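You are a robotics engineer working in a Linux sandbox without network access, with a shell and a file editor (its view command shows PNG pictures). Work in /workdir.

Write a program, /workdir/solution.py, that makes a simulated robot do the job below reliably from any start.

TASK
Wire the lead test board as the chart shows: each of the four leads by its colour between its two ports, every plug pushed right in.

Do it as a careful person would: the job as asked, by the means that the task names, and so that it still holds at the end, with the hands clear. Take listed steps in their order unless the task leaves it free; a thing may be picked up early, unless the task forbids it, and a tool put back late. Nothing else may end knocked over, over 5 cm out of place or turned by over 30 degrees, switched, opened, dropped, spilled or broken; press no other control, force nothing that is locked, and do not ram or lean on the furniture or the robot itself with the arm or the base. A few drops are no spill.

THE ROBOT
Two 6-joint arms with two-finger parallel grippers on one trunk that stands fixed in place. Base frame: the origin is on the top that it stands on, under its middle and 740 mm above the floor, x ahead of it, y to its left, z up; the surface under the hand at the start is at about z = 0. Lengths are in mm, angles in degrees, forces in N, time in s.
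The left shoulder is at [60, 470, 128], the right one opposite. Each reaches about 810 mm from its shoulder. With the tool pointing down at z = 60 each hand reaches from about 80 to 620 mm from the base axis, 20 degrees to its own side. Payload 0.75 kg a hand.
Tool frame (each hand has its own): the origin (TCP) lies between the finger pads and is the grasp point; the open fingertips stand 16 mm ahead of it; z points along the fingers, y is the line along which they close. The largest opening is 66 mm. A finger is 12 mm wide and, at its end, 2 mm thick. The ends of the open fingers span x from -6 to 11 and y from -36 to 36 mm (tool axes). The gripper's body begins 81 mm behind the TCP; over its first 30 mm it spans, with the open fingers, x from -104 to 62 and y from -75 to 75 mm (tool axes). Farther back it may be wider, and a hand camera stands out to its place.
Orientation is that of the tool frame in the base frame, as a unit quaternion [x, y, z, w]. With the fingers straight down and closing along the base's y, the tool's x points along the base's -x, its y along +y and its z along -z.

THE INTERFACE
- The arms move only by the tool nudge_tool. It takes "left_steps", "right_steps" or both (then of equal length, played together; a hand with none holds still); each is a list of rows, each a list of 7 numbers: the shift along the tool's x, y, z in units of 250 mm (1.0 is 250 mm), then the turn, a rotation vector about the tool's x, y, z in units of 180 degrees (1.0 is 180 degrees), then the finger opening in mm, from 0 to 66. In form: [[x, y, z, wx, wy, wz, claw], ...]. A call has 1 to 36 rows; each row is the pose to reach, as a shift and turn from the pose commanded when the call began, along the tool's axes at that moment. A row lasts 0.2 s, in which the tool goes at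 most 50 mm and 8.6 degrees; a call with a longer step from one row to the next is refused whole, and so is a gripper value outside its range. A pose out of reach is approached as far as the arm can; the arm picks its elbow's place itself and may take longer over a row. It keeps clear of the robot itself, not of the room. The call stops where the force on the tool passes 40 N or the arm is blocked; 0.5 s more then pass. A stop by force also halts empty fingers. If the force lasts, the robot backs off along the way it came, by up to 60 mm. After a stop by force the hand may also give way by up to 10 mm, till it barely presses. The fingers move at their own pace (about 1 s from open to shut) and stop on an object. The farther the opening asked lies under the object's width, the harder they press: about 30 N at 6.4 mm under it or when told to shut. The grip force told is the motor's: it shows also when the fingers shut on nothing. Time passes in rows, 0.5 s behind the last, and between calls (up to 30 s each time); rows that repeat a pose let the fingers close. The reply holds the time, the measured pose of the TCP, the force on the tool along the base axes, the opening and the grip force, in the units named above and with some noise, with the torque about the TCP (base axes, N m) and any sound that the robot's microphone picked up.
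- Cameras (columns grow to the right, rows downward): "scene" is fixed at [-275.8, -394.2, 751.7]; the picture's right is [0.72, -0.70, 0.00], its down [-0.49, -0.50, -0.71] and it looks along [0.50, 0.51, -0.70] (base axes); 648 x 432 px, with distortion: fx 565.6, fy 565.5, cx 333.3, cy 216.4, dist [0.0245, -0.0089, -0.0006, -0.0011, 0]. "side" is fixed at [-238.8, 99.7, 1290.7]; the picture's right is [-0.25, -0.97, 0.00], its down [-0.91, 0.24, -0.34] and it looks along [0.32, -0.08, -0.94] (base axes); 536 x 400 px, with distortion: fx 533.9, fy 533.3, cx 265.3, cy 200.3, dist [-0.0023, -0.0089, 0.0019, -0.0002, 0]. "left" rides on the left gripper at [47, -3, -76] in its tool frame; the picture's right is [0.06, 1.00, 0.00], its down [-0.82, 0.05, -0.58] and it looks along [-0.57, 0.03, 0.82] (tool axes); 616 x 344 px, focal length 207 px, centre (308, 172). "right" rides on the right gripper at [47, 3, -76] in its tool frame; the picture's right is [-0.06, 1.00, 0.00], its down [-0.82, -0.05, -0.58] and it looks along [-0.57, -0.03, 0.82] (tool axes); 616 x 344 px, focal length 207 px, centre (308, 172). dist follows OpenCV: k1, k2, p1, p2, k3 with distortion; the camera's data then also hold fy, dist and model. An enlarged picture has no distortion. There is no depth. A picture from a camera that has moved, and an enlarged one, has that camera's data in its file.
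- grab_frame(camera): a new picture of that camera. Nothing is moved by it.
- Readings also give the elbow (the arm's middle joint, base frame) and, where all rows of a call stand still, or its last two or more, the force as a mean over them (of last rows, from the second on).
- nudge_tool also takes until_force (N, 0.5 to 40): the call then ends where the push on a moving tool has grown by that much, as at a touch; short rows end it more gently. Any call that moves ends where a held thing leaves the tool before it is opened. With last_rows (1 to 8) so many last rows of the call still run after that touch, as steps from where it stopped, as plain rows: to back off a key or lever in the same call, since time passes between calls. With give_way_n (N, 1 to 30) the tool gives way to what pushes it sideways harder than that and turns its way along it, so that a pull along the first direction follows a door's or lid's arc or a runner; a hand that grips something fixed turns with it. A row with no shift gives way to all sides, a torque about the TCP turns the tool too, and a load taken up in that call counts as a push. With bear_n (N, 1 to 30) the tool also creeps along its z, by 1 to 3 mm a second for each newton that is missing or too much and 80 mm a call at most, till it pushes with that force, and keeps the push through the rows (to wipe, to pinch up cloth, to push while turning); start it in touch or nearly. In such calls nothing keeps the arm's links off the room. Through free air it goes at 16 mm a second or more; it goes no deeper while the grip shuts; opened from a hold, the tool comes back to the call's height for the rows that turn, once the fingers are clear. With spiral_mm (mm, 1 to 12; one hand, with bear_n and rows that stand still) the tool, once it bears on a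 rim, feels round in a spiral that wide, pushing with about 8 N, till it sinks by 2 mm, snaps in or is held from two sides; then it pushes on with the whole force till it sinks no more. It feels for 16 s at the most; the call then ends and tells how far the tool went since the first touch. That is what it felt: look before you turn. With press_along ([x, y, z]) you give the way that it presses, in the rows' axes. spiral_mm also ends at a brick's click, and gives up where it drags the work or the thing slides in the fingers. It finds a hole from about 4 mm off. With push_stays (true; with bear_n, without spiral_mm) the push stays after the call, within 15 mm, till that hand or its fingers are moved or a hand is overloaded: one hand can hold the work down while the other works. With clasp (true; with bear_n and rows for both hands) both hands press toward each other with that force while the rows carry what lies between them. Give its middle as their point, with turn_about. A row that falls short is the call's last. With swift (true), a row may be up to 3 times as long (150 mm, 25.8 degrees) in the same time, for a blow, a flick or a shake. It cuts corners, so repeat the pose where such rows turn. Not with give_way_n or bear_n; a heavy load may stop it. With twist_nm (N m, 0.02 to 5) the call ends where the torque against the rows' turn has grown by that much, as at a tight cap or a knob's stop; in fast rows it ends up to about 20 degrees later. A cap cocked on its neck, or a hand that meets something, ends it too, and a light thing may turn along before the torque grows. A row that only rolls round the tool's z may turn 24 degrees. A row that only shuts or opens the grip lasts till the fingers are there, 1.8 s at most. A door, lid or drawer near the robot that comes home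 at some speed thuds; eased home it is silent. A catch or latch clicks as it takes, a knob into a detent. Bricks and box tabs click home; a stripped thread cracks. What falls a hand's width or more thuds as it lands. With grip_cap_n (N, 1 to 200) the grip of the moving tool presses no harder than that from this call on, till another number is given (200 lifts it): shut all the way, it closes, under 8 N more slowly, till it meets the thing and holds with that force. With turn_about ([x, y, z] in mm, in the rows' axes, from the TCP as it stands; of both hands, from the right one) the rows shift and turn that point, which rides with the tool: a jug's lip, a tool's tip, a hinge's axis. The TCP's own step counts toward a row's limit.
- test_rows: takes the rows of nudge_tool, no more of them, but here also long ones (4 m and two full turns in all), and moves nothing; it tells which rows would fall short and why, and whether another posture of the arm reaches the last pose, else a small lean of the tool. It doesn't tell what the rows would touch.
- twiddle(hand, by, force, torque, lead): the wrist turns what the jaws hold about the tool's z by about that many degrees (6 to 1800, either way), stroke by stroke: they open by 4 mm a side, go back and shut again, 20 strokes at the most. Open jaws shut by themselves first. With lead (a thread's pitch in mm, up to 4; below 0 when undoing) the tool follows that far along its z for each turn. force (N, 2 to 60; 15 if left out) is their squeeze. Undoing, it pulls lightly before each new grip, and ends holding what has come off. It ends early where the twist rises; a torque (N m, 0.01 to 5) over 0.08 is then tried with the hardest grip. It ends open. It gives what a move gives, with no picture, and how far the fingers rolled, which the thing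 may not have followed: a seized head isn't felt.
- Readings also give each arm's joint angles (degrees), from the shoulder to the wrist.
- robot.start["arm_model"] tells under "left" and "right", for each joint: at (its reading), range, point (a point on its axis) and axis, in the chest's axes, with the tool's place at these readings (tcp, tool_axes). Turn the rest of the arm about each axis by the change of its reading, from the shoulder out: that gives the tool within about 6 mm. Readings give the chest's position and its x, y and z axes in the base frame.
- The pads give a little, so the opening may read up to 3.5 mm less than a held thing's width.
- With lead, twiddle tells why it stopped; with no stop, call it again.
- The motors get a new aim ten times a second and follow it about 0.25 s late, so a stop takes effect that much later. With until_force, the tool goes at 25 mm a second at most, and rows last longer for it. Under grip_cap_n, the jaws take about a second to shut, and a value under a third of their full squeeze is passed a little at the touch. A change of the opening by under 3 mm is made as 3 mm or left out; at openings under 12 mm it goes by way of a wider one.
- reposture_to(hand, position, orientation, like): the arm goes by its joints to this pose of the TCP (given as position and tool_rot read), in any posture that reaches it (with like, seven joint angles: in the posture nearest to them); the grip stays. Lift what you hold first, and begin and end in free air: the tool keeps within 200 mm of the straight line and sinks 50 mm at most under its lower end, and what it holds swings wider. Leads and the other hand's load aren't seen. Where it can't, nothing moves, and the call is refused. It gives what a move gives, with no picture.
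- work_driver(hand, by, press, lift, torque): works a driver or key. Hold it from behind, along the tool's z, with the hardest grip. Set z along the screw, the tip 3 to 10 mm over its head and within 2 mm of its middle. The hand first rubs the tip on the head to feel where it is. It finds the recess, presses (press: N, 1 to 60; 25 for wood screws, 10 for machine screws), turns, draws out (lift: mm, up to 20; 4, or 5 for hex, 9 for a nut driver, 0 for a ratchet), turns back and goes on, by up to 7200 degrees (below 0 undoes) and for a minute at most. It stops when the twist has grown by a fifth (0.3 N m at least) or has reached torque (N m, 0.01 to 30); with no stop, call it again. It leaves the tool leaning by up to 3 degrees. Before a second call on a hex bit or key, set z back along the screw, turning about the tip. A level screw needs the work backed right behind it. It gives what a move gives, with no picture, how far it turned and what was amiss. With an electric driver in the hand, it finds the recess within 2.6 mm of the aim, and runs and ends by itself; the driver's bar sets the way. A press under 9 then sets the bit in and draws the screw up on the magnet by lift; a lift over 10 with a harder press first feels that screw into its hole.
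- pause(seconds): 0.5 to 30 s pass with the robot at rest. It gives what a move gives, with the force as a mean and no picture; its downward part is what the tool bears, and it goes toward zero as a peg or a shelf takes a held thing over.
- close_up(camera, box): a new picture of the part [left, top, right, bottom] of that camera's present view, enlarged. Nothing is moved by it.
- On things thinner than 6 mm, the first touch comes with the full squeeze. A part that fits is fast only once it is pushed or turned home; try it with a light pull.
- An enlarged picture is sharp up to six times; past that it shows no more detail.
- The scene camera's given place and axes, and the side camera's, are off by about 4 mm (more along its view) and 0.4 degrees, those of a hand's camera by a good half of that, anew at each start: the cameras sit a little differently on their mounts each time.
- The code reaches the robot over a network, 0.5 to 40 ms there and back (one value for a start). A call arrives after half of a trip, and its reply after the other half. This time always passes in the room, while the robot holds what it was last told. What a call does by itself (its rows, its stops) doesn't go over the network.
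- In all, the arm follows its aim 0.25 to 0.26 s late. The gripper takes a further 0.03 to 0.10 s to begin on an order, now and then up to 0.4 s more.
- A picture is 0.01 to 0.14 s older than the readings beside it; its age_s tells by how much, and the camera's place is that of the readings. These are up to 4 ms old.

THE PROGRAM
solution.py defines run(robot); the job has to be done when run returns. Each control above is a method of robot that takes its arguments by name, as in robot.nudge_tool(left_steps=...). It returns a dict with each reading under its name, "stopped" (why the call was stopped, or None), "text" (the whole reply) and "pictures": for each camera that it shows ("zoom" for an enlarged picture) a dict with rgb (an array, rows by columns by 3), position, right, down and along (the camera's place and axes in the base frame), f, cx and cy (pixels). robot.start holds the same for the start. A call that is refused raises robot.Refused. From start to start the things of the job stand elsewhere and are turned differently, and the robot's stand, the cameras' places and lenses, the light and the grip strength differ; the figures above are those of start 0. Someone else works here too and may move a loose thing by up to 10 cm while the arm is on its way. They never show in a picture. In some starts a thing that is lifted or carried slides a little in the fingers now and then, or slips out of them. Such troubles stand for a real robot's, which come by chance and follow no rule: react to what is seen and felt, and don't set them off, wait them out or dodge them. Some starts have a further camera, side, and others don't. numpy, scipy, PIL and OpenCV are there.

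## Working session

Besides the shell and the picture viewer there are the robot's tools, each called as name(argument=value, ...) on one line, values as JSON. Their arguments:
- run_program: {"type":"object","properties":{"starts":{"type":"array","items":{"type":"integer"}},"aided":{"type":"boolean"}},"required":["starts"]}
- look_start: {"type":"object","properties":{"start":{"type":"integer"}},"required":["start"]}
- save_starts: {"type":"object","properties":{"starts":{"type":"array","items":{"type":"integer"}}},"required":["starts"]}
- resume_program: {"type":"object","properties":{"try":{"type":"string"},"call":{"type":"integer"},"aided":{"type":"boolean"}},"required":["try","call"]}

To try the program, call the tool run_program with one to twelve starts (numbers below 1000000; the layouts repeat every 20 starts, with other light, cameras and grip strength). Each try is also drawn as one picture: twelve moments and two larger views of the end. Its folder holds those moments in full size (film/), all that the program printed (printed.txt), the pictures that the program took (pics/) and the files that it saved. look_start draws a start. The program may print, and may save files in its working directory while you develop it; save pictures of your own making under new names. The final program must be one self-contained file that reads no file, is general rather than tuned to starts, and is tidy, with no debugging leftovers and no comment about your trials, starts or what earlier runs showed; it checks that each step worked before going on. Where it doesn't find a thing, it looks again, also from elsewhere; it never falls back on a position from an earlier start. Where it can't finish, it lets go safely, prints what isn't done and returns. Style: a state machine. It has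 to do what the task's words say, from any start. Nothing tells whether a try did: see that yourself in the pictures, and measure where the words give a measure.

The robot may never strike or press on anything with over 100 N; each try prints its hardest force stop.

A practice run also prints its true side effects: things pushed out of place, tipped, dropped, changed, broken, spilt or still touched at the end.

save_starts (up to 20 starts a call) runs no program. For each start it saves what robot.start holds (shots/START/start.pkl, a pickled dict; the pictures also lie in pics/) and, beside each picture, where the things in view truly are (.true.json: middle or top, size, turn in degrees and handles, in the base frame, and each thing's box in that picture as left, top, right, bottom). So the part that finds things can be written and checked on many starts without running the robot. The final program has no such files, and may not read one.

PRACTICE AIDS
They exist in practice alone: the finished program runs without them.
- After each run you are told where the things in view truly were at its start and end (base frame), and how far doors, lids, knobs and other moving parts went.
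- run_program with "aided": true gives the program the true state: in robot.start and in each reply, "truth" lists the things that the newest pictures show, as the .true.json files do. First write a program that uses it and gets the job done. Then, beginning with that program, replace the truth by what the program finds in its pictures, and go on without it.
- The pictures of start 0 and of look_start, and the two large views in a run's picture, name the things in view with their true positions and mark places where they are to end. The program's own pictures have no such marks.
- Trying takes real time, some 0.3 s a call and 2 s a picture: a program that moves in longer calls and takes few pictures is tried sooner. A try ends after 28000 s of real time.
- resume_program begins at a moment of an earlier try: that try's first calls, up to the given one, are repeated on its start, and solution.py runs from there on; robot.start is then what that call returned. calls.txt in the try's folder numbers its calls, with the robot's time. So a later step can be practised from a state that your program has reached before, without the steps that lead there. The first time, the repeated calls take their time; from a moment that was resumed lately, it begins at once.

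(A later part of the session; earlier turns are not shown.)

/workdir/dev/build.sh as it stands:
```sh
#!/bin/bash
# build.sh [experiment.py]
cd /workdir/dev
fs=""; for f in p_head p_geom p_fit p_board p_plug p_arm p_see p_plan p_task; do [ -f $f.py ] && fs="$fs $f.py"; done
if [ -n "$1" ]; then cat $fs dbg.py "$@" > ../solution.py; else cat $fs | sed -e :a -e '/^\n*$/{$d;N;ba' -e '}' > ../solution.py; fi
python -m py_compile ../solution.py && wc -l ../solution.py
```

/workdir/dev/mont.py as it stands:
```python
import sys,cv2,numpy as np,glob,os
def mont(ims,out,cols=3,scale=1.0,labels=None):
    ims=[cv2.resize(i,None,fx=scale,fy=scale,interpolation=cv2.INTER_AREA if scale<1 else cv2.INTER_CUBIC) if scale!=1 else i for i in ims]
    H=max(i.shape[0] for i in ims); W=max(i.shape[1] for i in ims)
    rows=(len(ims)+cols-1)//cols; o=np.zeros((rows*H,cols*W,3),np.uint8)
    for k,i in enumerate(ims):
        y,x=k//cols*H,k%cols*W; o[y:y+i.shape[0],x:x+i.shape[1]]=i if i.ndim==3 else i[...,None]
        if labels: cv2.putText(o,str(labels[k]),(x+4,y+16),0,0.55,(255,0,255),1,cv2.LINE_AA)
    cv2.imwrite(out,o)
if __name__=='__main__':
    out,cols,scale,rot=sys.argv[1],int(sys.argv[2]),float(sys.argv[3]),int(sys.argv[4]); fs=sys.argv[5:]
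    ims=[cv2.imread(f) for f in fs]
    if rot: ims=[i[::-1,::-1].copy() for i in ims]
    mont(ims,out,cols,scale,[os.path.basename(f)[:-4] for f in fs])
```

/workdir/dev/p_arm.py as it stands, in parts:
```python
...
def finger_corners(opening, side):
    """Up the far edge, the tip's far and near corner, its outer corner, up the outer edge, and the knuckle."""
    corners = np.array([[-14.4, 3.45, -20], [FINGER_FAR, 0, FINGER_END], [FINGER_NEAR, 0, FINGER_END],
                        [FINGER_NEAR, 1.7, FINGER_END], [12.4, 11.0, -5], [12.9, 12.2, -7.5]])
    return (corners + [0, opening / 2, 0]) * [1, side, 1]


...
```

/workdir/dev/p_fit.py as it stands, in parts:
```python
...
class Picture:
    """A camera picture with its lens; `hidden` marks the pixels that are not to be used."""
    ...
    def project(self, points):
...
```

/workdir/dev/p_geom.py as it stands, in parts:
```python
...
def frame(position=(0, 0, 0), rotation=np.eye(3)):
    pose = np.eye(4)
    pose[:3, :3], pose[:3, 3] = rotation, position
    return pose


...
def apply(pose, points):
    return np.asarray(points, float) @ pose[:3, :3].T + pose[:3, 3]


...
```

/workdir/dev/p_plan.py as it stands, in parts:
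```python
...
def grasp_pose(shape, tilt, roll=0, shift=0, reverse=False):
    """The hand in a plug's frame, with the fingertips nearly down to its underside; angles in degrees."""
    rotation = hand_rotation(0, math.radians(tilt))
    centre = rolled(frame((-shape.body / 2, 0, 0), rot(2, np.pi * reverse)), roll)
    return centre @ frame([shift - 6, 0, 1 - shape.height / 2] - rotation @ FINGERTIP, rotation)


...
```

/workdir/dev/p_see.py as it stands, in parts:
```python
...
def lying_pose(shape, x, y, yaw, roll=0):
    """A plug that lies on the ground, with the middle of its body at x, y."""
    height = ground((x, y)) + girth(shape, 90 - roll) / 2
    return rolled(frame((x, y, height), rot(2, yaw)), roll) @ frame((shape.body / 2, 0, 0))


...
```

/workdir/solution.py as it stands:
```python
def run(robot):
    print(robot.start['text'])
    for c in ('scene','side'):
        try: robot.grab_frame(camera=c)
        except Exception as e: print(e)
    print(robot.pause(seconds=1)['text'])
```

```bash
cd /workdir/dev; cat p_geom.py p_board.py p_plug.py; cat trace.py dbg.py odd.sh
```

```text
# ---------------------------------------------------------------- rigid motions

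def rot(axis, angle):
    """Rotation matrix about coordinate axis 0, 1 or 2 (radians)."""
    c, s = math.cos(angle), math.sin(angle)
    return np.array([[[1, 0, 0], [0, c, -s], [0, s, c]],
                     [[c, 0, s], [0, 1, 0], [-s, 0, c]],
                     [[c, -s, 0], [s, c, 0], [0, 0, 1]]][axis], float)


def frame(position=(0, 0, 0), rotation=np.eye(3)):
    pose = np.eye(4)
    pose[:3, :3], pose[:3, 3] = rotation, position
    return pose


def inv(pose):
    return frame(-pose[:3, :3].T @ pose[:3, 3], pose[:3, :3].T)


def apply(pose, points):
    return np.asarray(points, float) @ pose[:3, :3].T + pose[:3, 3]


def rolled(pose, degrees):
    return pose @ frame(rotation=rot(0, math.radians(degrees)))


def lifted(pose, height):
    return frame((0, 0, height)) @ pose


def distance(first, second):
    return np.linalg.norm(first[:3, 3] - second[:3, 3])


def small(step):
    """The motion for a 6-vector of shift and rotation vector."""
    return frame(step[:3], cv2.Rodrigues(np.array(step[3:], float))[0])


def screw(step):
    """Like `small`, but a turn about a far point stays a turn about that point however large it is."""
    x, y, z, a, b, c = step
    return expm(np.array([[0, -c, b, x], [c, 0, -a, y], [-b, a, 0, z], [0, 0, 0, 0]]))


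def step_of(pose):
    return np.r_[pose[:3, 3], Rotation.from_matrix(pose[:3, :3]).as_rotvec()]


def adjoint(pose):
    """Carries a small step from a frame into the frame that `pose` is given in."""
    r, (x, y, z) = pose[:3, :3], pose[:3, 3]
    return np.block([[r, np.array([[0, -z, y], [z, 0, -x], [-y, x, 0]]) @ r], [np.zeros((3, 3)), r]])


def spread(shift, turn):
    """Square root of a covariance, from standard deviations in mm and degrees."""
    return np.diag(np.r_[np.broadcast_to(shift, 3), np.radians(np.broadcast_to(turn, 3))].astype(float))


def root(covariance):
    values, vectors = np.linalg.eigh(covariance)
    return vectors * np.sqrt(np.maximum(values, 0))


def unit(vectors):
    return vectors / np.maximum(np.linalg.norm(vectors, axis=-1, keepdims=True), 1e-9)


def heading(pose):
    return math.atan2(pose[1, 0], pose[0, 0])


def wrap(angle):
    return (angle + np.pi) % (2 * np.pi) - np.pi


# ---------------------------------------------------------------- the test board
# Board frame: origin under the board's middle, x toward the devices, y to the left, z up.

BOARD_HALF, BOARD_TOP = (155.0, 370.0), 8.0
FACE_X, PORT_Z, PORT_PITCH = 70.0, 40.0, 54.0

Device = namedtuple("Device", "name y width top depth ports")
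Port = namedtuple("Port", "name kind y device")
DEVICES = (Device("METER", 245.3, 98.6, 92.9, 69, (("IN", "narrow"), ("OUT", "wide"))),
           Device("POWER PACK", 90.1, 138.5, 102.7, 74, (("OUT A", "wide"), ("OUT B", "wide"))),
           Device("PHONE DOCK", -80, 119.4, 83.3, 74, (("POWER", "barrel"), ("AUDIO", "jack"))),
           Device("SPEAKER", -245.2, 128.6, 138, 75, (("POWER", "narrow"), ("AUX", "jack"))))
PORTS = [Port(f"{device.name} {name}", kind, device.y + side * PORT_PITCH / 2, device)
         for device in DEVICES for side, (name, kind) in zip((1, -1), device.ports)]
OPENINGS = {"wide": (13.1, 5.4), "narrow": (9.5, 3.5), "barrel": (6.2,), "jack": (4.2,)}
HOUSINGS = [(np.array([FACE_X, d.y - d.width / 2, BOARD_TOP]), np.array([FACE_X + d.depth, d.y + d.width / 2, d.top]))
            for d in DEVICES]
DOCK_PAD, DOCK_REST = ((83.1, -34, 83.3), (83.1, -126, 83.3)), ((112, -120, 70), (140, -40, 122))


def seat(port):
    """The pose of a plug that is right in."""
    return frame((FACE_X, port.y, PORT_Z))


def panel_outline(y, z, size, corner, gap, kind, slack):
    """A rectangle (width, height) or a circle (diameter,) on the devices' front plane."""
    if len(size) == 1:
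        count = max(4, round(math.pi * size[0] / gap))
        angle = (np.arange(count) + 0.5) * 2 * np.pi / count
        out = np.c_[0 * angle, np.cos(angle), np.sin(angle)]
        return [(np.array([FACE_X, y, z]) + out * size[0] / 2, np.cross([1, 0, 0], out), out, kind, slack)]
    parts = []
    for along, out, length, distance in (([0, 1, 0], [0, 0, 1], *size), ([0, 0, 1], [0, 1, 0], *size[::-1])):
        half = np.multiply(along, length / 2 - corner)
        for way in (np.array(out), -np.array(out)):
            middle = np.array([FACE_X, y, z]) + way * distance / 2
            count = max(1, round((length - 2 * corner) / gap))
            parts.append((line_points(middle - half, middle + half, count), along, way, kind, slack))
    return parts


def board_outline(eye, picture):
    """The board's rim, the housings, and what is printed on their fronts."""
    parts = []
    for index, (device, (low, high)) in enumerate(zip(DEVICES, HOUSINGS)):
        pixel = np.linalg.norm(eye - [FACE_X, device.y, PORT_Z]) / picture.focal[0]
        parts += box_outline(low, high, 3.5, eye, max(3.0, 7 * pixel), STEP, 0.5)
        if eye[0] > FACE_X - 10:
            continue
        gap = max(0.9, 3.5 * pixel)
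        for port in PORTS[2 * index:2 * index + 2]:
            if device.name != "PHONE DOCK":
                parts += panel_outline(port.y, PORT_Z, (22.6, 14.7), 3, 1.3 * gap, BRIGHT, 0.12)
            elif pixel < 0.45:
                parts += panel_outline(port.y, PORT_Z, (22.4, 14.4), 3, 1.3 * gap, LINE, 0.08)
            parts += panel_outline(port.y, PORT_Z, OPENINGS[port.kind], 0.7, gap, DARK, 0.08)
        if device.name == "METER":
            parts += panel_outline(device.y, 77.1, (72.5, 20.4), 3, 2.5 * gap, BRIGHT, 0.15)
        if device.name == "PHONE DOCK" and eye[2] > device.top + 5:
            parts.append((line_points(*DOCK_PAD, round(25 / gap)), [0, 1, 0], [-1, 0, -0.3], DARK, 0.2))
        if device.name == "POWER PACK":
            for lamp in range(4):
                parts += panel_outline(device.y + 16 * (lamp - 1.5), 83.5, (5.3,), 0, 2 * gap, BRIGHT, 0.15)
    x, y = BOARD_HALF
    for way in (1, -1):
        parts.append((line_points((way * x, -y, BOARD_TOP), (way * x, y, BOARD_TOP), 70), [0, 1, 0], [way, 0, 0], STEP, 0.6))
        parts.append((line_points((-x, way * y, BOARD_TOP), (x, way * y, BOARD_TOP), 30), [1, 0, 0], [0, way, 0], STEP, 0.6))
    outline = Outline(parts)
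    in_shade = (outline.point[:, 2] < BOARD_TOP + 4) & (np.abs(outline.point[:, 0] - 110) < 43) & (np.abs(outline.point[:, 1]) < 330)
    outline.slack[in_shade] = 2.5
    hidden = sight_meets_box(outline.point, eye, *DOCK_REST, upto=1)
    for low, high in HOUSINGS:
        hidden |= sight_meets_box(outline.point, eye, low + 1.7, high - 1.7, upto=1)
    return outline.keep(~hidden)


def find_board(picture):
    """Searches the table in front of the robot; gives the board's pose in the base frame and the fit."""
    fits = []
    for x in range(230, 430, 60):
        for y in range(-180, 181, 60):
            pose = inv(picture.pose) @ frame((x, y, 0))
            fits.append(Fit([picture], board_outline, pose, adjoint(pose) @ spread((24, 24, 4), (0.3, 0.3, 3))))
    fits.sort(key=lambda fit: -fit.matched)
    fits = [Fit([picture], board_outline, fit.pose, adjoint(fit.pose) @ spread(6, (0.4, 0.4, 1.5))) for fit in fits[:4]]
    best = max(fits, key=lambda fit: fit.matched)
    pose = picture.pose @ best.pose
    return frame((*pose[:2, 3], 0), rot(2, heading(pose))), best


# ---------------------------------------------------------------- plugs
# Plug frame: origin where the metal tip leaves the body, x along the tip, z up when it lies flat.

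Shape = namedtuple("Shape", "width height body tip tip_width round")
SHAPES = {"wide": Shape(17.0, 10.0, 30.0, 9.0, 12.0, False),
          "narrow": Shape(14.0, 10.0, 26.0, 6.0, 8.4, False),
          "barrel": Shape(12.0, 12.0, 30.0, 10.0, 5.5, True),
          "jack": Shape(12.0, 12.0, 28.0, 14.0, 3.5, True)}
SLEEVE_LENGTH, SLEEVE_RADII, EDGE_RADIUS, ROUND_REAR = 10.0, (3.4, 2.4), 1.6, 0.8
COLOURS = ("red", "yellow", "blue", "green")


def girth(shape, roll):
    """How wide a plug is between the fingers if it is rolled by so many degrees."""
    sides = np.array([shape.width, shape.height]) - 2 * EDGE_RADIUS
    return shape.width if shape.round else sides @ np.abs(rot(0, math.radians(roll))[1, 1:]) + 2 * EDGE_RADIUS


def upright(pose):
    """The same axis, rolled so that z points up as far as it can."""
    along = pose[:3, 0]
    across = unit(np.cross([0, 0, 1], along))
    return frame(pose[:3, 3], np.column_stack([along, across, np.cross(along, across)]))


def roll_of(pose):
    """Degrees, up to a quarter turn either way, by which a plug is rolled; its two broad faces are alike."""
    return (math.degrees(math.atan2(pose[2, 1], pose[2, 2])) + 90) % 180 - 90


def chroma(rgb, colour):
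    """How far each pixel leans toward one lead colour, in grey levels."""
    r, g, b = (rgb[..., i].astype(np.float32) for i in range(3))
    return {"red": lambda: r - np.maximum(g, b) - np.maximum(g - b, b - g),
            "yellow": lambda: np.minimum(r, 1.25 * g) - b - np.maximum(g - r, 0),
            "blue": lambda: b - np.maximum(r, g) - 0.5 * np.maximum(r - g, 0),
            "green": lambda: g - np.maximum(r, b) - 0.5 * np.maximum(b - r - 30, 0)}[colour]()


def tint(picture, colour):
    """About 1 on the lead's colour, lit or shaded, and 0 elsewhere."""
    if colour not in picture.tints:
        picture.tints[colour] = np.maximum(chroma(picture.smooth, colour), 0) * 2.5 / (picture.smooth.max(2) + 90)
    return picture.tints[colour]


def cone_outline(rear, front, radii, eye, gap, slack, rims=(False, False)):
    """The silhouette of a cone along x; `rims` asks for the arcs at its rear and front."""
    bearing, distance = math.atan2(eye[2], eye[1]), math.hypot(eye[1], eye[2])
    slope = (radii[1] - radii[0]) / (front - rear)
    graze = math.acos(np.clip((radii[0] + slope * (eye[0] - rear)) / distance, -1, 1))
    parts = []
    for angle in (bearing + graze, bearing - graze):
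        out = np.array([0, math.cos(angle), math.sin(angle)])
        start, end = np.array([rear, 0, 0]) + radii[0] * out, np.array([front, 0, 0]) + radii[1] * out
        parts.append((line_points(start, end, max(2, round((front - rear) / gap))), end - start, out, STEP, slack))
    for wanted, x, radius, way in zip(rims, (rear, front), radii, (-1, 1)):
        if wanted:
            faces_eye = way * (eye[0] - x) > 0
            angle = bearing + faces_eye * np.pi + np.linspace(-1.15, 1.15, max(3, round(2.6 * radius / gap)))
            out = np.c_[0 * angle, np.cos(angle), np.sin(angle)]
            parts.append((np.array([x, 0, 0]) + radius * out, np.cross([1, 0, 0], out), out + [3 * way, 0, 0], STEP, slack))
    return parts


def plug_outline(shape):
    """The model function for the coloured parts of a plug: its body and its sleeve."""
    low = np.array([-shape.body, -shape.width / 2, -shape.height / 2])
    high = np.array([0, shape.width / 2, shape.height / 2])

    def model(eye, picture):
        gap = max(0.6, 3.5 * np.linalg.norm(eye) / picture.focal[0])
        if shape.round:
            radius = shape.width / 2 - 0.1
            body = Outline(cone_outline(ROUND_REAR - shape.body, 0, (radius, radius), eye, gap, 0.1, (True, True)))
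        else:
            body = Outline(box_outline(low, high, EDGE_RADIUS, eye, gap, STEP, 0.1))
        sleeve = Outline(cone_outline(-shape.body - SLEEVE_LENGTH, -shape.body, SLEEVE_RADII[::-1], eye, gap, 0.15))
        body.keep(~sight_meets_box(body.point, eye, (-shape.body - 40, -3.5, -3.5), (-shape.body, 3.5, 3.5)))
        sleeve.keep(~sight_meets_box(sleeve.point, eye, low - 0.5, high + 0.5))
        return body.join(sleeve)
    return model




def _wrap(cls,name,after):
    f=getattr(cls,name)
    def g(self,*a,**k):
        t=_tm.time(); r=f(self,*a,**k); after(self,r,*a,**k); return r
    setattr(cls,name,g)
def _pl(p):
    x,y,z=middle(p); pitch,roll=np.degrees(np.arcsin(p.pose[2,0])),roll_of(p.pose)
    return f'{p.colour} {p.kind} ({x:.0f},{y:.0f},{z:.0f}) {np.degrees(heading(p.pose)):.0f}'+(f' p{pitch:.0f} r{roll:.0f}' if abs(pitch)+abs(roll)>1 else '')+f' m{p.merit:.2f}'
def _flat(x):
    if isinstance(x,Arm): return ('@arm',x.side)
    if isinstance(x,Port): return ('@port',x.name)
    if isinstance(x,Plug): return ('@plug',*x)
    if isinstance(x,Grasp): return ('@grasp',x.arm.side,*x[1:])
    if isinstance(x,Counter): return ('@counter',[(_flat(k),v) for k,v in x.items()])
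    if isinstance(x,dict): return ('@dict',[(_flat(k),_flat(v)) for k,v in x.items()])
    if isinstance(x,np.ndarray) and x.dtype==bool: return ('@bits',np.packbits(x),x.shape)
    if type(x) in(list,tuple,set): return ('@'+type(x).__name__,[_flat(v) for v in x])
    return x
def _unflat(x,arms):
    if type(x) is not tuple: return x
    k=x[0]; u=lambda v:_unflat(v,arms)
    if k=='@arm': return arms[x[1]]
    if k=='@port': return [p for p in PORTS if p.name==x[1]][0]
    if k=='@plug': return Plug(*(x[1:]+(0.8,))[:4])
    if k=='@grasp': return Grasp(arms[x[1]],*(x[2:]+(0,0,0))[:len(Grasp._fields)-1])
    if k=='@counter': return Counter({u(a):b for a,b in x[1]})
    if k=='@dict': return {u(a):u(b) for a,b in x[1]}
    if k=='@bits': return np.unpackbits(x[1])[:np.prod(x[2])].reshape(x[2]).astype(bool)
    return {'@list':list,'@tuple':tuple,'@set':set}[k](u(v) for v in x[1])
def _checkpoint(j,state):
    f=lambda o,skip:{k:_flat(v) for k,v in o.__dict__.items() if k not in skip}
    rep={k:v for k,v in j.rig.reply.items() if k not in('pictures','truth')}
    d=dict(state=state.name,job=f(j,('robot','rig','layout')),rig=f(j.rig,('robot','reply')),reply=rep,layout=f(j.layout,()),arms={a.side:f(a,('rig',)) for a in j.rig.arms})
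    import gzip; _pk.dump(d,gzip.open(f'c{_N[0]:04d}_{state.name}.pkl','wb',1))
def restore(path,robot):
    import gzip; d=_pk.load(gzip.open(path)); arms={s:Arm.__new__(Arm) for s in('left','right')}
    j=Job(robot); j.rig=Rig.__new__(Rig); j.layout=Layout.__new__(Layout); j.rig.robot=robot; j.rig.reply=d['reply']
    for o,k in((j,d['job']),(j.rig,d['rig']),(j.layout,d['layout']),*[(arms[s],d['arms'][s]) for s in arms]):
        o.__dict__.update({a:_unflat(b,arms) for a,b in k.items()})
    for a in arms.values(): a.rig=j.rig
    return j,State[d['state']]
def _hp(h): return f'{h[:3,3].round(0)} z{h[:3,2]}'
def _state(name):
    def after(j,r):
        x=''
        if name in('survey',): x=[_pl(p) for p in j.layout.lying]
        if name=='choose' and r.name=='SURVEY': x=j.port.name
        if name in('choose','approach') and r.name in('APPROACH','GRASP'): x=f'{j.port.name} {_pl(j.plug)} {j.plan.arm.side} direct={j.plan.direct} {_hp(j.plan.hand)}'
        if name=='grasp': x=f'w {j.arm.width} grip {j.rig.reply[j.arm.side+"_grip_force"]}'
        if name=='hold_board' and j.holder: x=f'{j.holder.where(j.holder.hand@frame(FINGERTIP))[:3,3]} F {j.holder.force}'
        if name=='read_chart': x=list(j.chart.values())
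        if name=='set_down' and j.layout.lying: x=_pl(j.layout.lying[-1])
        L(f'== {name} -> {r.name}',x,f't={j.rig.reply["time_s"] if j.rig else 0}')
        if r.name in('CHOOSE','SET_DOWN','AIM','INSPECT') and j.rig: _checkpoint(j,r)
        if _N[0]>LIMIT: L('CALL LIMIT'); raise SystemExit
    _wrap(Job,name,after)
LIMIT=700
for _s in State:
    if _s is not State.DONE: _state(_s.name.lower())
_wrap(Job,'push_with',lambda j,r,F: L('    push',F,j.tip(),j.arm.force,j.holder and j.holder.force[2]))
def _nom(j): return inv(grasp_pose(j.shape,20))
_wrap(Job,'see_held',lambda j,r,p: (L('    held',r,sd(inv(j.arm.hand@_nom(j))@j.held),_LAST[-2].merit,_LAST[-1].merit,_LAST[-2].surprise),show('held',draw(_LAST[-2]))))
_wrap(Job,'see_ports',lambda j,r,a,ps,*k: ([L('    port',p.name,T is not None and sd(T),_LAST[-1].merit) for p,T in r.items()],show('port',draw(_LAST[-1]))))
_wrap(Arm,'see_board',lambda a,r,ps: r or (L('    board',a.side,r),r is False and show('noboard',ps[0].rgb[...,::-1])))
_wrap(Arm,'move',lambda a,r,g,p,*x,**k: r or L('    move short',a.side,a.where(p)[:3,3]-g[-1][:3,3]))
_wrap(Arm,'lower',lambda a,r,g: L('    lower',r,a.where(a.hand)[:3,3]-g[:3,3]))
_wrap(Rig,'loosen',lambda a,r,sh,*k: sh>2 and _N[0]>2 and L('    loosen',sh,k))
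_LAST=[]; _fp=fit_plug
def fit_plug(*a):
    f=_fp(*a); _LAST.append(f); del _LAST[:-2]; return f
_mp=measure_plug
def measure_plug(views,plug,*a):
    r=_mp(views,plug,*a); L('    measured',_pl(r)); f=_fp(views[-1:],r.colour,SHAPES[r.kind],r.pose,spread(.01,.001)); show('seen',draw(f)); return r
_press=Arm.press
def _p2(a,g,p,F):
    r=_press(a,g,p,F)
    if F[0]==3: L('    touch',_J[0].tip())
    return r
Arm.press=_p2; _J=[]
def run(robot):
    try:
        if globals().get('RESUME'):
            j,st=restore(RESUME,Spy(robot)); _N[0]=int(RESUME.split('/')[-1][1:5]); _J.append(j)
            robot.start['pictures']={**_pk.load(open(RESUME.rsplit('/',1)[0]+'/start.pkl','rb'))}
        else: j,st=Job(Spy(robot)),State.FIND_BOARD; _J.append(j)
        _pk.dump(robot.start['pictures'],open('start.pkl','wb'))
        j.run(st)
    except SystemExit: print('call limit')
    L('cpu',_tm.process_time(),dict((k[0]+' '+k[1].name,v) for k,v in j.tries.items() if v>dict(stroke=6,approach=3).get(k[0],1)))
import pickle as _pk, time as _tm
np.set_printoptions(precision=2, suppress=True, linewidth=200)
_LOG=open('log.txt','w'); _REC=[]; _N=[0]
def L(*a):
    print(f'[{_N[0]}]',*[(f'{x:.2f}' if isinstance(x,float) else x) for x in a],file=_LOG,flush=True)
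def sd(T):
    s=step_of(T); return f'{s[:3]} {np.degrees(s[3:])}'
class Spy:
    def __init__(s,robot): s._r=robot; s.start=robot.start; s.Refused=robot.Refused; s.truth=robot.start.get('truth')
    seen={}
    def watch(s):
        for t in s.truth:
            n=t['name']; c=np.array(t.get('centre',[0,0,0]))
            if n.endswith('lead') or 'green' in n: continue
            o=s.seen.get(n)
            if o is None or 'plug' in n and max(c[2],o[2])>22: s.seen[n]=c
            elif np.linalg.norm(c-o)>(25 if 'plug' in n else 6): L('  TRUTH moved',n,o,c,t.get('yaw')); s.seen[n]=c
    def __getattr__(s,name):
        def f(**k):
            r=getattr(s._r,name)(**k); _N[0]+=1
            if r.get('truth'): s.truth=r['truth']; s.watch()
            extra=[l for l in r['text'].split('\n') if not l.startswith(('left_','right_','chest','head','time','left j','right j')) and name not in('close_up','grab_frame')]
            extra=[e for e in extra if not e.startswith(('stops so','stopped in'))]
            if extra or r.get('stopped'): L('  robot:',(r.get('stopped') or '')[:140],extra)
            return r
        return f
def draw(fit,k=0):
    pic=fit.views[k][0]; im=pic.rgb[...,::-1].copy(); im[cv2.morphologyEx(pic.hidden,cv2.MORPH_GRADIENT,np.ones((2,2)))>0]=(128,0,128); return overlay(im,fit,k)
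def overlay(im,fit,k=0):
    n=0; pic=fit.views[k][0]
    for s in getattr(fit,'sets',[]):
        for q,g in zip(pic.project(apply(inv(fit.views[k][2])@fit.pose,s.outline.point)),fit.good[n:n+s.count]): cv2.circle(im,(int(np.clip(q[0],-99,9999)*16),int(np.clip(q[1],-99,9999)*16)),18,(255,255,0) if g else (255,0,255),-1,cv2.LINE_AA,4)
        n+=s.count
    return im
def show(name,im): cv2.imwrite(f'd{_N[0]:04d}_{name}.jpg',im,[1,90])
def keep(name,**k): _pk.dump(k,open(f'k{_N[0]:04d}_{name}.pkl','wb'))
def board_truth(things):
    b=[t for t in things if t['name']=='lead test board'][0]; return frame(b['centre'][:2]+[0],rot(2,np.radians(b['yaw']+90)))
#!/bin/bash
# odd.sh RUNPREFIX : irregular lines of logs
for d in /workdir/runs/$1*; do echo "#### $(basename $d) $(tail -1 $d/log.txt | cut -c1-200)"; 
grep -v "    push\|    touch\|measured\|lower True\|held True\|heard: snap'\]\|    port .*\] \[\|-> APPROACH\|approach -> GRASP\|grasp -> CARRY\|carry -> HOLD\|hold_board -> AIM\|aim -> PUSH\|push -> RELEASE\|release -> CHECK\|check_seat -> CHOOSE\|find_board -> CAL\|calibrate -> READ\|read_chart -> SUR\|finish -> DONE\|^\[[0-9]*\] cpu\|choose -> INSPECT\|inspect -> FINISH\|set_down -> CHOOSE\|grasp -> SET_DOWN" $d/log.txt | cut -c1-${2:-170}; 
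echo "snaps $(grep -c 'heard: snap' $d/log.txt)  setdowns $(grep -c 'set_down -> ' $d/log.txt) grasps $(grep -c '== grasp' $d/log.txt)"; grep "    port" $d/log.txt | tail -8 | sed 's/.*port //' | awk '{gsub(/[][]/," ");n=NF; printf "%.1f/%.0f/%.0f ",$(n-6),$(n-2),$(n-1)}'; echo; done
```

```bash
cd /workdir/dev; ls ../runs | tail -40; grep -B2 -h "lower False" ../runs/01[79]*/log.txt ../runs/020*/log.txt | cut -c1-200; cat dl.py
```

```text
006_start16
007_start4
008_start4
009_start19
010_start19
011_start19
012_start19
013_start19
014_start0
014_start19
015_start19
016_start19
017_start0
017_start19
017_start3
017_start6
018_start4
019_start21
019_start22
019_start24
019_start25
019_start27
019_start28
019_start29
019_start30
019_start31
019_start32
019_start33
019_start35
020_start40
020_start41
020_start43
020_start44
020_start46
020_start54
020_start56
020_start57
020_start58
020_start59
021_start40
[112]     measured blue narrow (10,68,13) -90 m0.92
[112] == approach -> GRASP SPEAKER POWER blue narrow (10,68,13) -90 m0.92 left direct=False [10. 67. 26.] z[ 0.   -0.1  -0.99] t=141.9
[114]     lower False [ 0.92 -1.62  5.65]
--
[122]     measured blue narrow (10,68,13) -89 m0.91
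[122] == approach -> GRASP SPEAKER POWER blue narrow (10,68,13) -89 m0.91 left direct=False [ 8. 73. 28.] z[ 0.12 -0.34 -0.93] t=157.6
[125]     lower False [ 1.67 -3.8   3.38]
--
[219]     measured yellow barrel (-88,71,14) -90 m0.95
[219] == approach -> GRASP PHONE DOCK POWER yellow barrel (-88,71,14) -90 m0.95 right direct=True [-88.  73.  27.] z[ 0.   -0.24 -0.97] t=288.8
[221]     lower False [1.11 1.96 5.35]
--
[108]     measured blue narrow (10,68,13) -90 m0.93
[108] == approach -> GRASP SPEAKER POWER blue narrow (10,68,13) -90 m0.93 left direct=False [ 8. 72. 28.] z[ 0.12 -0.34 -0.93] t=141.2
[111]     lower False [ 0.24 -2.59  3.62]
--
[124]     measured blue narrow (10,68,13) -89 m0.90
[124] == approach -> GRASP SPEAKER POWER blue narrow (10,68,13) -89 m0.90 left direct=False [ 8. 73. 28.] z[ 0.12 -0.34 -0.93] t=157.1
[127]     lower False [ 2.25 -0.74  2.75]
--
[222]     measured yellow barrel (-79,25,14) -76 m0.99
[222] == approach -> GRASP PHONE DOCK POWER yellow barrel (-79,25,14) -76 m0.99 right direct=True [-80.  29.  27.] z[ 0.08 -0.33 -0.94] t=304.4
[225]     lower False [-0.1   3.16  3.82]
--
[110]     measured blue narrow (10,68,13) -89 m0.87
[110] == approach -> GRASP SPEAKER POWER blue narrow (10,68,13) -89 m0.87 left direct=False [ 8. 72. 28.] z[ 0.12 -0.34 -0.93] t=145.2
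[113]     lower False [ 2.79 -0.93  3.58]
--
[35]     measured green jack (10,-70,14) 90 m0.94
[35] == approach -> GRASP SPEAKER AUX green jack (10,-70,14) 90 m0.94 right direct=True [ 10. -73.  27.] z[ 0.    0.34 -0.94] t=45.8
[38]     lower False [0.99 1.94 3.04]
--
[90]     measured green jack (-34,-69,14) 90 m0.84
[90] == approach -> GRASP PHONE DOCK AUDIO green jack (-34,-69,14) 90 m0.84 right direct=True [-34. -73.  27.] z[-0.    0.34 -0.94] t=120.0
[93]     lower False [0.81 1.25 2.79]
--
[144]     measured blue narrow (10,67,13) -90 m0.88
[144] == approach -> GRASP SPEAKER POWER blue narrow (10,67,13) -90 m0.88 left direct=False [ 9. 71. 28.] z[ 0.12 -0.34 -0.93] t=190.9
[147]     lower False [ 0.2  -1.28  3.32]
--
[109]     measured blue narrow (10,69,13) -89 m0.86
[109] == approach -> GRASP SPEAKER POWER blue narrow (10,69,13) -89 m0.86 left direct=False [ 8. 73. 28.] z[ 0.12 -0.34 -0.93] t=141.1
[112]     lower False [ 1.79 -2.21  2.57]
--
[113]     measured blue narrow (10,69,13) -89 m0.94
[113] == approach -> GRASP SPEAKER POWER blue narrow (10,69,13) -89 m0.94 left direct=False [ 8. 73. 28.] z[ 0.12 -0.34 -0.93] t=149.3
[116]     lower False [ 1.19 -0.59  2.9 ]
--
[53]     measured blue narrow (10,68,13) -90 m0.92
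[53] == approach -> GRASP SPEAKER POWER blue narrow (10,68,13) -90 m0.92 left direct=False [10. 68. 26.] z[ 0.   -0.1  -0.99] t=75.9
[55]     lower False [ 2.49 -1.34  5.29]
--
[129]     measured blue narrow (10,68,13) -90 m0.95
[129] == approach -> GRASP SPEAKER POWER blue narrow (10,68,13) -90 m0.95 left direct=False [ 8. 72. 28.] z[ 0.12 -0.34 -0.93] t=178.2
[132]     lower False [ 0.13 -0.24  3.39]
--
[136]     measured blue narrow (10,69,13) -89 m0.89
[136] == approach -> GRASP SPEAKER POWER blue narrow (10,69,13) -89 m0.89 left direct=False [ 8. 73. 28.] z[ 0.12 -0.34 -0.93] t=191.2
[139]     lower False [ 1.06 -2.56  3.74]
--
[129]     measured blue narrow (10,68,13) -89 m0.91
[129] == approach -> GRASP SPEAKER POWER blue narrow (10,68,13) -89 m0.91 left direct=False [ 8. 72. 28.] z[ 0.12 -0.34 -0.93] t=183.8
[132]     lower False [ 3.48 -1.01  2.63]
--
[158]     measured blue narrow (10,67,13) -90 m0.93
[158] == approach -> GRASP SPEAKER POWER blue narrow (10,67,13) -90 m0.93 left direct=False [ 8. 72. 28.] z[ 0.12 -0.34 -0.93] t=215.6
[161]     lower False [ 1.66 -1.01  3.06]
--
[131]     measured blue narrow (10,69,13) -90 m0.89
[131] == approach -> GRASP SPEAKER POWER blue narrow (10,69,13) -90 m0.89 left direct=False [ 8. 73. 28.] z[ 0.12 -0.34 -0.93] t=182.2
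[134]     lower False [-0.38 -0.86  2.79]
import os,pickle,time,json
for f in('p_head','p_geom','p_fit','p_board','p_plug','p_arm','p_see','p_plan','p_task'):
    if os.path.exists(f'/workdir/dev/{f}.py'): exec(compile(open(f'/workdir/dev/{f}.py').read(),f,'exec'))
from mont import mont
np.set_printoptions(precision=2, suppress=True, linewidth=190)
def draw(fit,k=0,scale=1,pose=None):
    pic=fit.pictures[k]; im=cv2.resize(pic.rgb[...,::-1],None,fx=scale,fy=scale,interpolation=cv2.INTER_CUBIC)
    im[cv2.resize(cv2.morphologyEx(pic.hidden,cv2.MORPH_GRADIENT,np.ones((2,2))),im.shape[1::-1])>0]=(255,0,255)
    n=0
    for s in fit.sets:
        px=(pic.project(apply(fit.pose,s.outline.point))+.5)*scale-.5
        for q,g in zip(px,fit.good[n:n+s.count]): cv2.circle(im,(int(np.clip(q[0],-99,9999)*16),int(np.clip(q[1],-99,9999)*16)),18,(255,255,0) if g else (255,0,255),-1,cv2.LINE_AA,4)
        n+=s.count
    return im
def board_truth(things):
    b=[t for t in things if t['name']=='lead test board'][0]; return frame(b['centre'][:2]+[0],rot(2,np.radians(b['yaw']+90)))
```

```bash
cd /workdir/dev; grep -l "lower False" ../runs/020*/log.txt; grep -B2 -h "lower True" ../runs/01[79]*/log.txt ../runs/020*/log.txt | grep -A1 "GRASP.*blue narrow (10,6" | cut -c1-200; ls ../runs/020_start58 | head -50; cat pv.py
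```

```text
../runs/020_start43/log.txt
../runs/020_start44/log.txt
../runs/020_start46/log.txt
../runs/020_start54/log.txt
../runs/020_start57/log.txt
../runs/020_start58/log.txt
[107] == approach -> GRASP SPEAKER POWER blue narrow (10,67,13) -90 m0.83 left direct=False [ 8. 70. 28.] z[ 0.12 -0.24 -0.96] t=140.0
[110]     lower True [-0.48 -1.33  0.25]
--
[114] == approach -> GRASP SPEAKER POWER blue narrow (10,68,13) -89 m0.86 left direct=False [ 8. 70. 28.] z[ 0.12 -0.24 -0.96] t=146.8
[116]     lower True [ 0.95 -0.18  1.03]
--
[109] == approach -> GRASP SPEAKER POWER blue narrow (10,68,13) -90 m0.90 left direct=False [ 8. 70. 28.] z[ 0.12 -0.24 -0.96] t=145.1
[112]     lower True [ 0.23 -0.02  0.59]
--
[113] == approach -> GRASP SPEAKER POWER blue narrow (10,67,13) -89 m0.85 left direct=False [ 9. 69. 28.] z[ 0.12 -0.24 -0.96] t=148.6
[117]     lower True [ 0.45 -0.42  0.66]
--
[108] == approach -> GRASP SPEAKER POWER blue narrow (10,67,13) -90 m0.94 left direct=False [ 8. 69. 28.] z[ 0.12 -0.24 -0.96] t=143.3
[110]     lower True [-0.16 -0.07  0.37]
--
[136] == approach -> GRASP SPEAKER POWER blue narrow (10,68,13) -90 m0.94 left direct=False [ 8. 70. 28.] z[ 0.12 -0.24 -0.96] t=186.9
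[139]     lower True [1.31 0.65 0.22]
--
[136] == approach -> GRASP SPEAKER POWER blue narrow (10,68,13) -89 m0.89 left direct=False [ 8. 70. 28.] z[ 0.12 -0.24 -0.96] t=191.7
[139]     lower True [ 0.2  -1.5   0.28]
--
[151] == approach -> GRASP SPEAKER POWER blue narrow (10,62,13) -87 m0.95 left direct=False [ 8. 66. 28.] z[ 0.13 -0.33 -0.93] t=210.2
[155]     lower True [ 1.95 -0.89  2.21]
c0046_CHOOSE.pkl
c0063_AIM.pkl
c0085_CHOOSE.pkl
c0103_AIM.pkl
c0125_CHOOSE.pkl
c0136_SET_DOWN.pkl
c0141_CHOOSE.pkl
c0145_CHOOSE.pkl
c0157_SET_DOWN.pkl
c0164_CHOOSE.pkl
c0182_AIM.pkl
c0208_CHOOSE.pkl
c0214_CHOOSE.pkl
c0230_AIM.pkl
c0257_CHOOSE.pkl
c0273_AIM.pkl
c0291_CHOOSE.pkl
c0307_AIM.pkl
c0329_CHOOSE.pkl
c0340_SET_DOWN.pkl
c0347_CHOOSE.pkl
c0356_SET_DOWN.pkl
c0363_CHOOSE.pkl
c0380_AIM.pkl
c0411_CHOOSE.pkl
c0414_CHOOSE.pkl
c0432_AIM.pkl
c0489_CHOOSE.pkl
c0489_INSPECT.pkl
calls.txt
d0038_chart0.jpg
d0038_chart1.jpg
d0038_chart2.jpg
d0038_chart3.jpg
d0038_chart4.jpg
d0038_chart5.jpg
d0051_seen.jpg
d0065_held.jpg
d0085_port.jpg
d0090_seen.jpg
d0105_held.jpg
d0125_port.jpg
d0131_seen.jpg
d0137_held.jpg
d0151_seen.jpg
d0158_held.jpg
d0170_seen.jpg
d0184_held.jpg
d0208_port.jpg
d0214_seen.jpg
import sys,glob,os,cv2
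from mont import mont
def picmap(run):
    calls=[int(l.split()[0]) for l in open(run+'/calls.txt') if l.split() and l.split()[0].isdigit() and ('grab_frame' in l or 'close_up' in l)]
    pics=sorted([p for p in glob.glob(run+'/pics/*.png') if not os.path.basename(p).startswith('000_')],key=lambda p:int(os.path.basename(p).split('_')[0]))
    return dict(zip(calls,pics)),len(calls),len(pics)
if __name__=='__main__':
    run=glob.glob('/workdir/runs/'+sys.argv[1]+'*')[0]; cols=int(sys.argv[2]); scale=float(sys.argv[3]); m,a,b=picmap(run)
    if a!=b: print('calls',a,'pics',b)
    ims=[];lab=[]
    for t in sys.argv[4:]:
        if t.isdigit():
            k=min(m,key=lambda c:abs(c-int(t))); ims.append(cv2.imread(m[k])); lab.append(f'{k} '+os.path.basename(m[k]))
        else:
            f=sorted(glob.glob(run+'/'+t+'*'))[0]; ims.append(cv2.imread(f)); lab.append(os.path.basename(f))
    ims=[cv2.resize(i,(616,round(616*i.shape[0]/i.shape[1]))) if i.shape[1]!=616 else i for i in ims]
    mont(ims,'/workdir/v/a.png',cols,scale,lab)
```

```bash
cd /workdir/dev; grep -n "lower False" -A3 ../runs/020_start57/log.txt | cut -c1-160; sed -n 130,138p ../runs/020_start58/calls.txt; cat > x9.py <<'E'
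def run(robot):
    r=robot.start
    print({k:v for k,v in r.items() if k.startswith('left')})
    for cam in ('scene','side'):
        try:
            p=Picture(robot.grab_frame(camera=cam)['pictures'][cam])
        except Exception as e:
            print(e); continue
        tool=frame(r['left_position'],Rotation.from_quat(r['left_tool_rot']).as_matrix())
        c=p.project(apply(inv(p.pose)@tool,[[0,0,-65]]))[0]
        h=75 if cam=='scene' else 55
        robot.close_up(camera=cam,box=[float(c[0]-h*1.5),float(c[1]-h),float(c[0]+h*1.5),float(c[1]+h)])
    robot.grab_frame(camera='left'); robot.grab_frame(camera='right')
E
./build.sh x9.py; grep -n "lower False" ../runs/020_start58/log.txt
```

```text
72:[161]     lower False [ 1.66 -1.01  3.06]
73-[163] == grasp -> SET_DOWN w 13.1 grip 27.6 t=223.8
74-[164]     held True [-1.47 -0.18 -4.9 ] [-3.91  0.58 -0.3 ] 0.78 0.75 0.82
75-[167]     board left None
130 182.2 s nudge_tool
131 182.2 s close_up
132 183.6 s nudge_tool
133 185.5 s nudge_tool
134 186.4 s nudge_tool
135 188.6 s nudge_tool
136 190.1 s nudge_tool
137 190.1 s close_up
138 190.1 s grab_frame
1762 ../solution.py
58:[134]     lower False [-0.38 -0.86  2.79]
```

resume_program(try="020_start58", call=134)

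```text
start 58: the program ran to its end; ended at 187 s after 6 calls; force stops 0; side effects: lead board is still touched; picture: runs/022_start58/film.png
truly, at the start (base frame, mm): red lead middle [259.0, -211.0, 10.0]; red wide plug middle [234.0, -69.0, 13.0], turned 1.0 degrees; red narrow plug middle [278.0, -67.0, 13.0], turned 1.0 degrees; yellow lead middle [250.0, 217.0, 10.0]; yellow wide plug middle [231.0, 72.0, 13.0], turned -179.0 degrees; yellow barrel plug middle [275.0, 73.0, 14.0], turned -179.0 degrees; blue lead middle [346.0, 218.0, 10.0]; blue wide plug middle [327.0, 74.0, 13.0], turned -179.0 degrees; blue narrow plug middle [371.0, 74.0, 13.0], turned -179.0 degrees; green lead middle [355.0, -210.0, 10.0]; green jack plug middle [330.0, -63.0, 14.0], turned 1.0 degrees; green jack plug middle [374.0, -62.0, 14.0], turned 1.0 degrees; lead test board middle [362.0, 4.0, 69.0], turned -89.0 degrees; wiring chart middle [646.0, 1.0, 133.0], turned -88.0 degrees; blue polishing cloth middle [409.0, 524.0, 18.0], its own corners [[349.0, 597.0, 9.0], [387.0, 515.0, 1.0], [396.0, 469.0, 4.0], [462.0, 604.0, 1.0]], 26% lying open
truly, at the end (base frame, mm): red lead middle [259.0, -211.0, 10.0]; red wide plug middle [234.0, -69.0, 13.0], turned 1.0 degrees; red narrow plug middle [278.0, -67.0, 13.0], turned 1.0 degrees; yellow lead middle [250.0, 217.0, 10.0]; yellow wide plug middle [231.0, 72.0, 13.0], turned -179.0 degrees; yellow barrel plug middle [275.0, 73.0, 14.0], turned -179.0 degrees; blue lead middle [346.0, 218.0, 10.0]; blue wide plug middle [327.0, 74.0, 13.0], turned -179.0 degrees; blue narrow plug middle [371.0, 74.0, 13.0], turned -179.0 degrees; green lead middle [352.0, -226.0, 23.0]; green jack plug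 middle [422.0, -102.0, 40.0], turned -89.0 degrees; green jack plug middle [426.0, -266.0, 40.0], turned -89.0 degrees; lead test board middle [362.0, 4.0, 69.0], turned -89.0 degrees; wiring chart middle [646.0, 1.0, 133.0], turned -88.0 degrees; purple t-shirt middle [468.0, -568.0, 44.0], its own corners (two of the hem, then the upper outer ends) [[562.0, -560.0, 4.0], [458.0, -587.0, 2.0], [549.0, -439.0, 12.0], [537.0, -627.0, 1.0]], the middle of its top edge [358.0, -536.0, 4.0], 12% lying open; blue polishing cloth middle [409.0, 524.0, 18.0], its own corners [[349.0, 597.0, 9.0], [387.0, 515.0, 1.0], [396.0, 469.0, 4.0], [462.0, 604.0, 1.0]], 26% lying open
{'left_position': [367.5, 74.4, 33.4], 'left_tool_rot': [0.701, 0.686, -0.074, 0.182], 'left_force': [-11.3, 9.5, 7.0], 'left_ft_torque': [-0.06, -0.97, 0.47], 'left_gripper_width': 27.0, 'left_grip_force': 0.1, 'left_joint angles': [49.3, 23.6, 0.0, 99.0, 12.0, 36.5, -50.3], 'left_elbow': [174.0, 338.1, 379.0], "left joints allow a turn about the tool's z of": [120.0, -220.0]}
```

```bash
cd /workdir/dev; ls ../runs/022_start58/pics; python - <<'E'
import cv2,glob
from mont import mont
fs=sorted(glob.glob('/workdir/runs/022_start58/pics/*zoom*.png'))
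print(fs)
mont([cv2.imread(f) for f in fs[-2:]],'/workdir/v/a.png',2,1.0,['a','b'])
E
```

```text
162_scene.json
162_scene.png
163_zoom.json
163_zoom.png
164_side.json
164_side.png
165_zoom.json
165_zoom.png
166_left.json
166_left.png
167_right.json
167_right.png
['/workdir/runs/022_start58/pics/163_zoom.png', '/workdir/runs/022_start58/pics/165_zoom.png']
```

View /workdir/v/a.png

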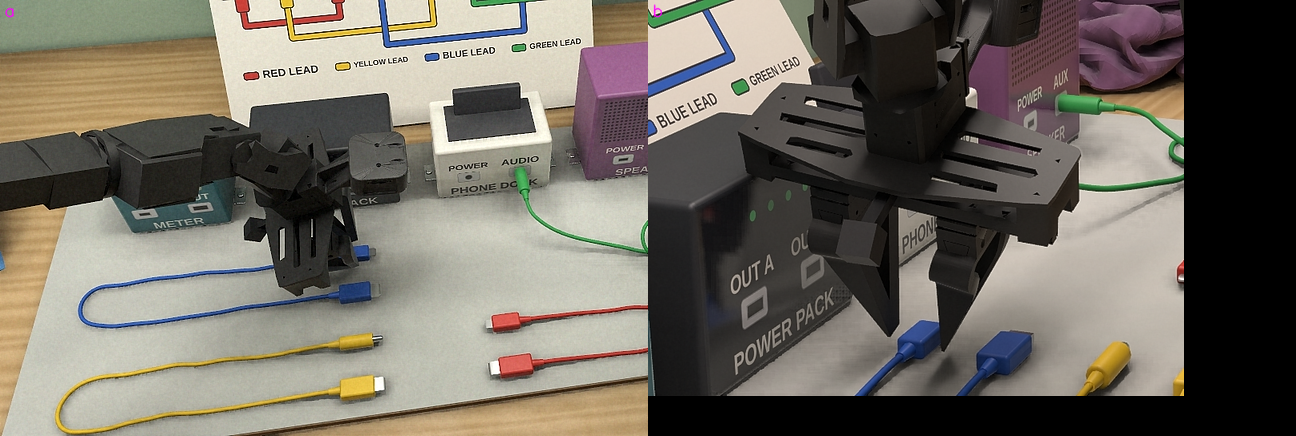

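```bash
cd /workdir/dev; cat ../runs/022_start58/pics/165_zoom.json | head -c 900; echo; cat > t_rail.py <<'E'
from dl import *
import json
def load(n):
    d=json.load(open(f'/workdir/runs/022_start58/pics/{n}.json')); d['rgb']=cv2.imread(f'/workdir/runs/022_start58/pics/{n}.png')[...,::-1].copy(); return Picture(d)
B=frame((362,4,0),rot(2,np.radians(1)))
tool=frame([367.5,74.4,33.4],Rotation.from_quat([0.701,0.686,-0.074,0.182]).as_matrix())
z=np.array([.12,-.34,-.93]); 
sh=SHAPES['narrow']; hand=B@lying_pose(sh,10,69,np.radians(-89))@grasp_pose(sh,20,7); 
if (inv(B)@hand)[0,2]<0: hand=B@lying_pose(sh,10,69,np.radians(-89))@grasp_pose(sh,20,-7)
print((inv(B)@hand)); hand[:3,3]=apply(B,[7.6,71.1,30.8])
ims=[]
for n in('163_zoom','165_zoom'):
    p=load(n); im=cv2.resize(p.rgb[...,::-1],None,fx=2,fy=2,interpolation=cv2.INTER_CUBIC); im=(255*(im/255)**0.6).astype(np.uint8)
    def line(a,b,T,c):
        q=p.project(apply(inv(p.pose)@T,[a,b]))*2; cv2.line(im,tuple(q[0].astype(int)),tuple(q[1].astype(int)),c,1,cv2.LINE_AA)
    for zz,c in((-81,(0,255,255)),(-97,(255,0,255))):
        P=[[18,75,zz],[-18,75,zz],[-30,0,zz],[-18,-75,zz],[18,-75,zz],[30,0,zz]]
        for i in range(6): line(P[i],P[(i+1)%6],hand,c)
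    for s in(1,-1):
        f=finger_corners(27,s)
        for i in range(5): line(f[i],f[i+1],hand,(0,255,0))
    lo,hi=HOUSINGS[1]; line((70,lo[1],hi[2]),(70,hi[1],hi[2]),B,(0,0,255)); line((70,hi[1],8),(70,hi[1],hi[2]),B,(0,0,255))
    ims.append(im)
ims=[ims[0][200:700,300:900],ims[1][100:750,50:950]]
mont(ims,'/workdir/v/a.png',2,1.0,['a','b'])
E
python t_rail.py
```

```text
{"position": [12.1, 764.7, 337.3], "right": [-0.9414, -0.3373, 0.0], "down": [-0.0878, 0.2451, -0.9655], "along": [0.3257, -0.9089, -0.2603], "f": 1734.2, "cx": 492.7, "cy": 107.2, "age_s": 0.025}
[[ 0.03  0.99  0.12  8.25]
 [ 0.94  0.02 -0.34 72.74]
 [-0.34  0.12 -0.93 26.74]
 [ 0.    0.    0.    1.  ]]
```

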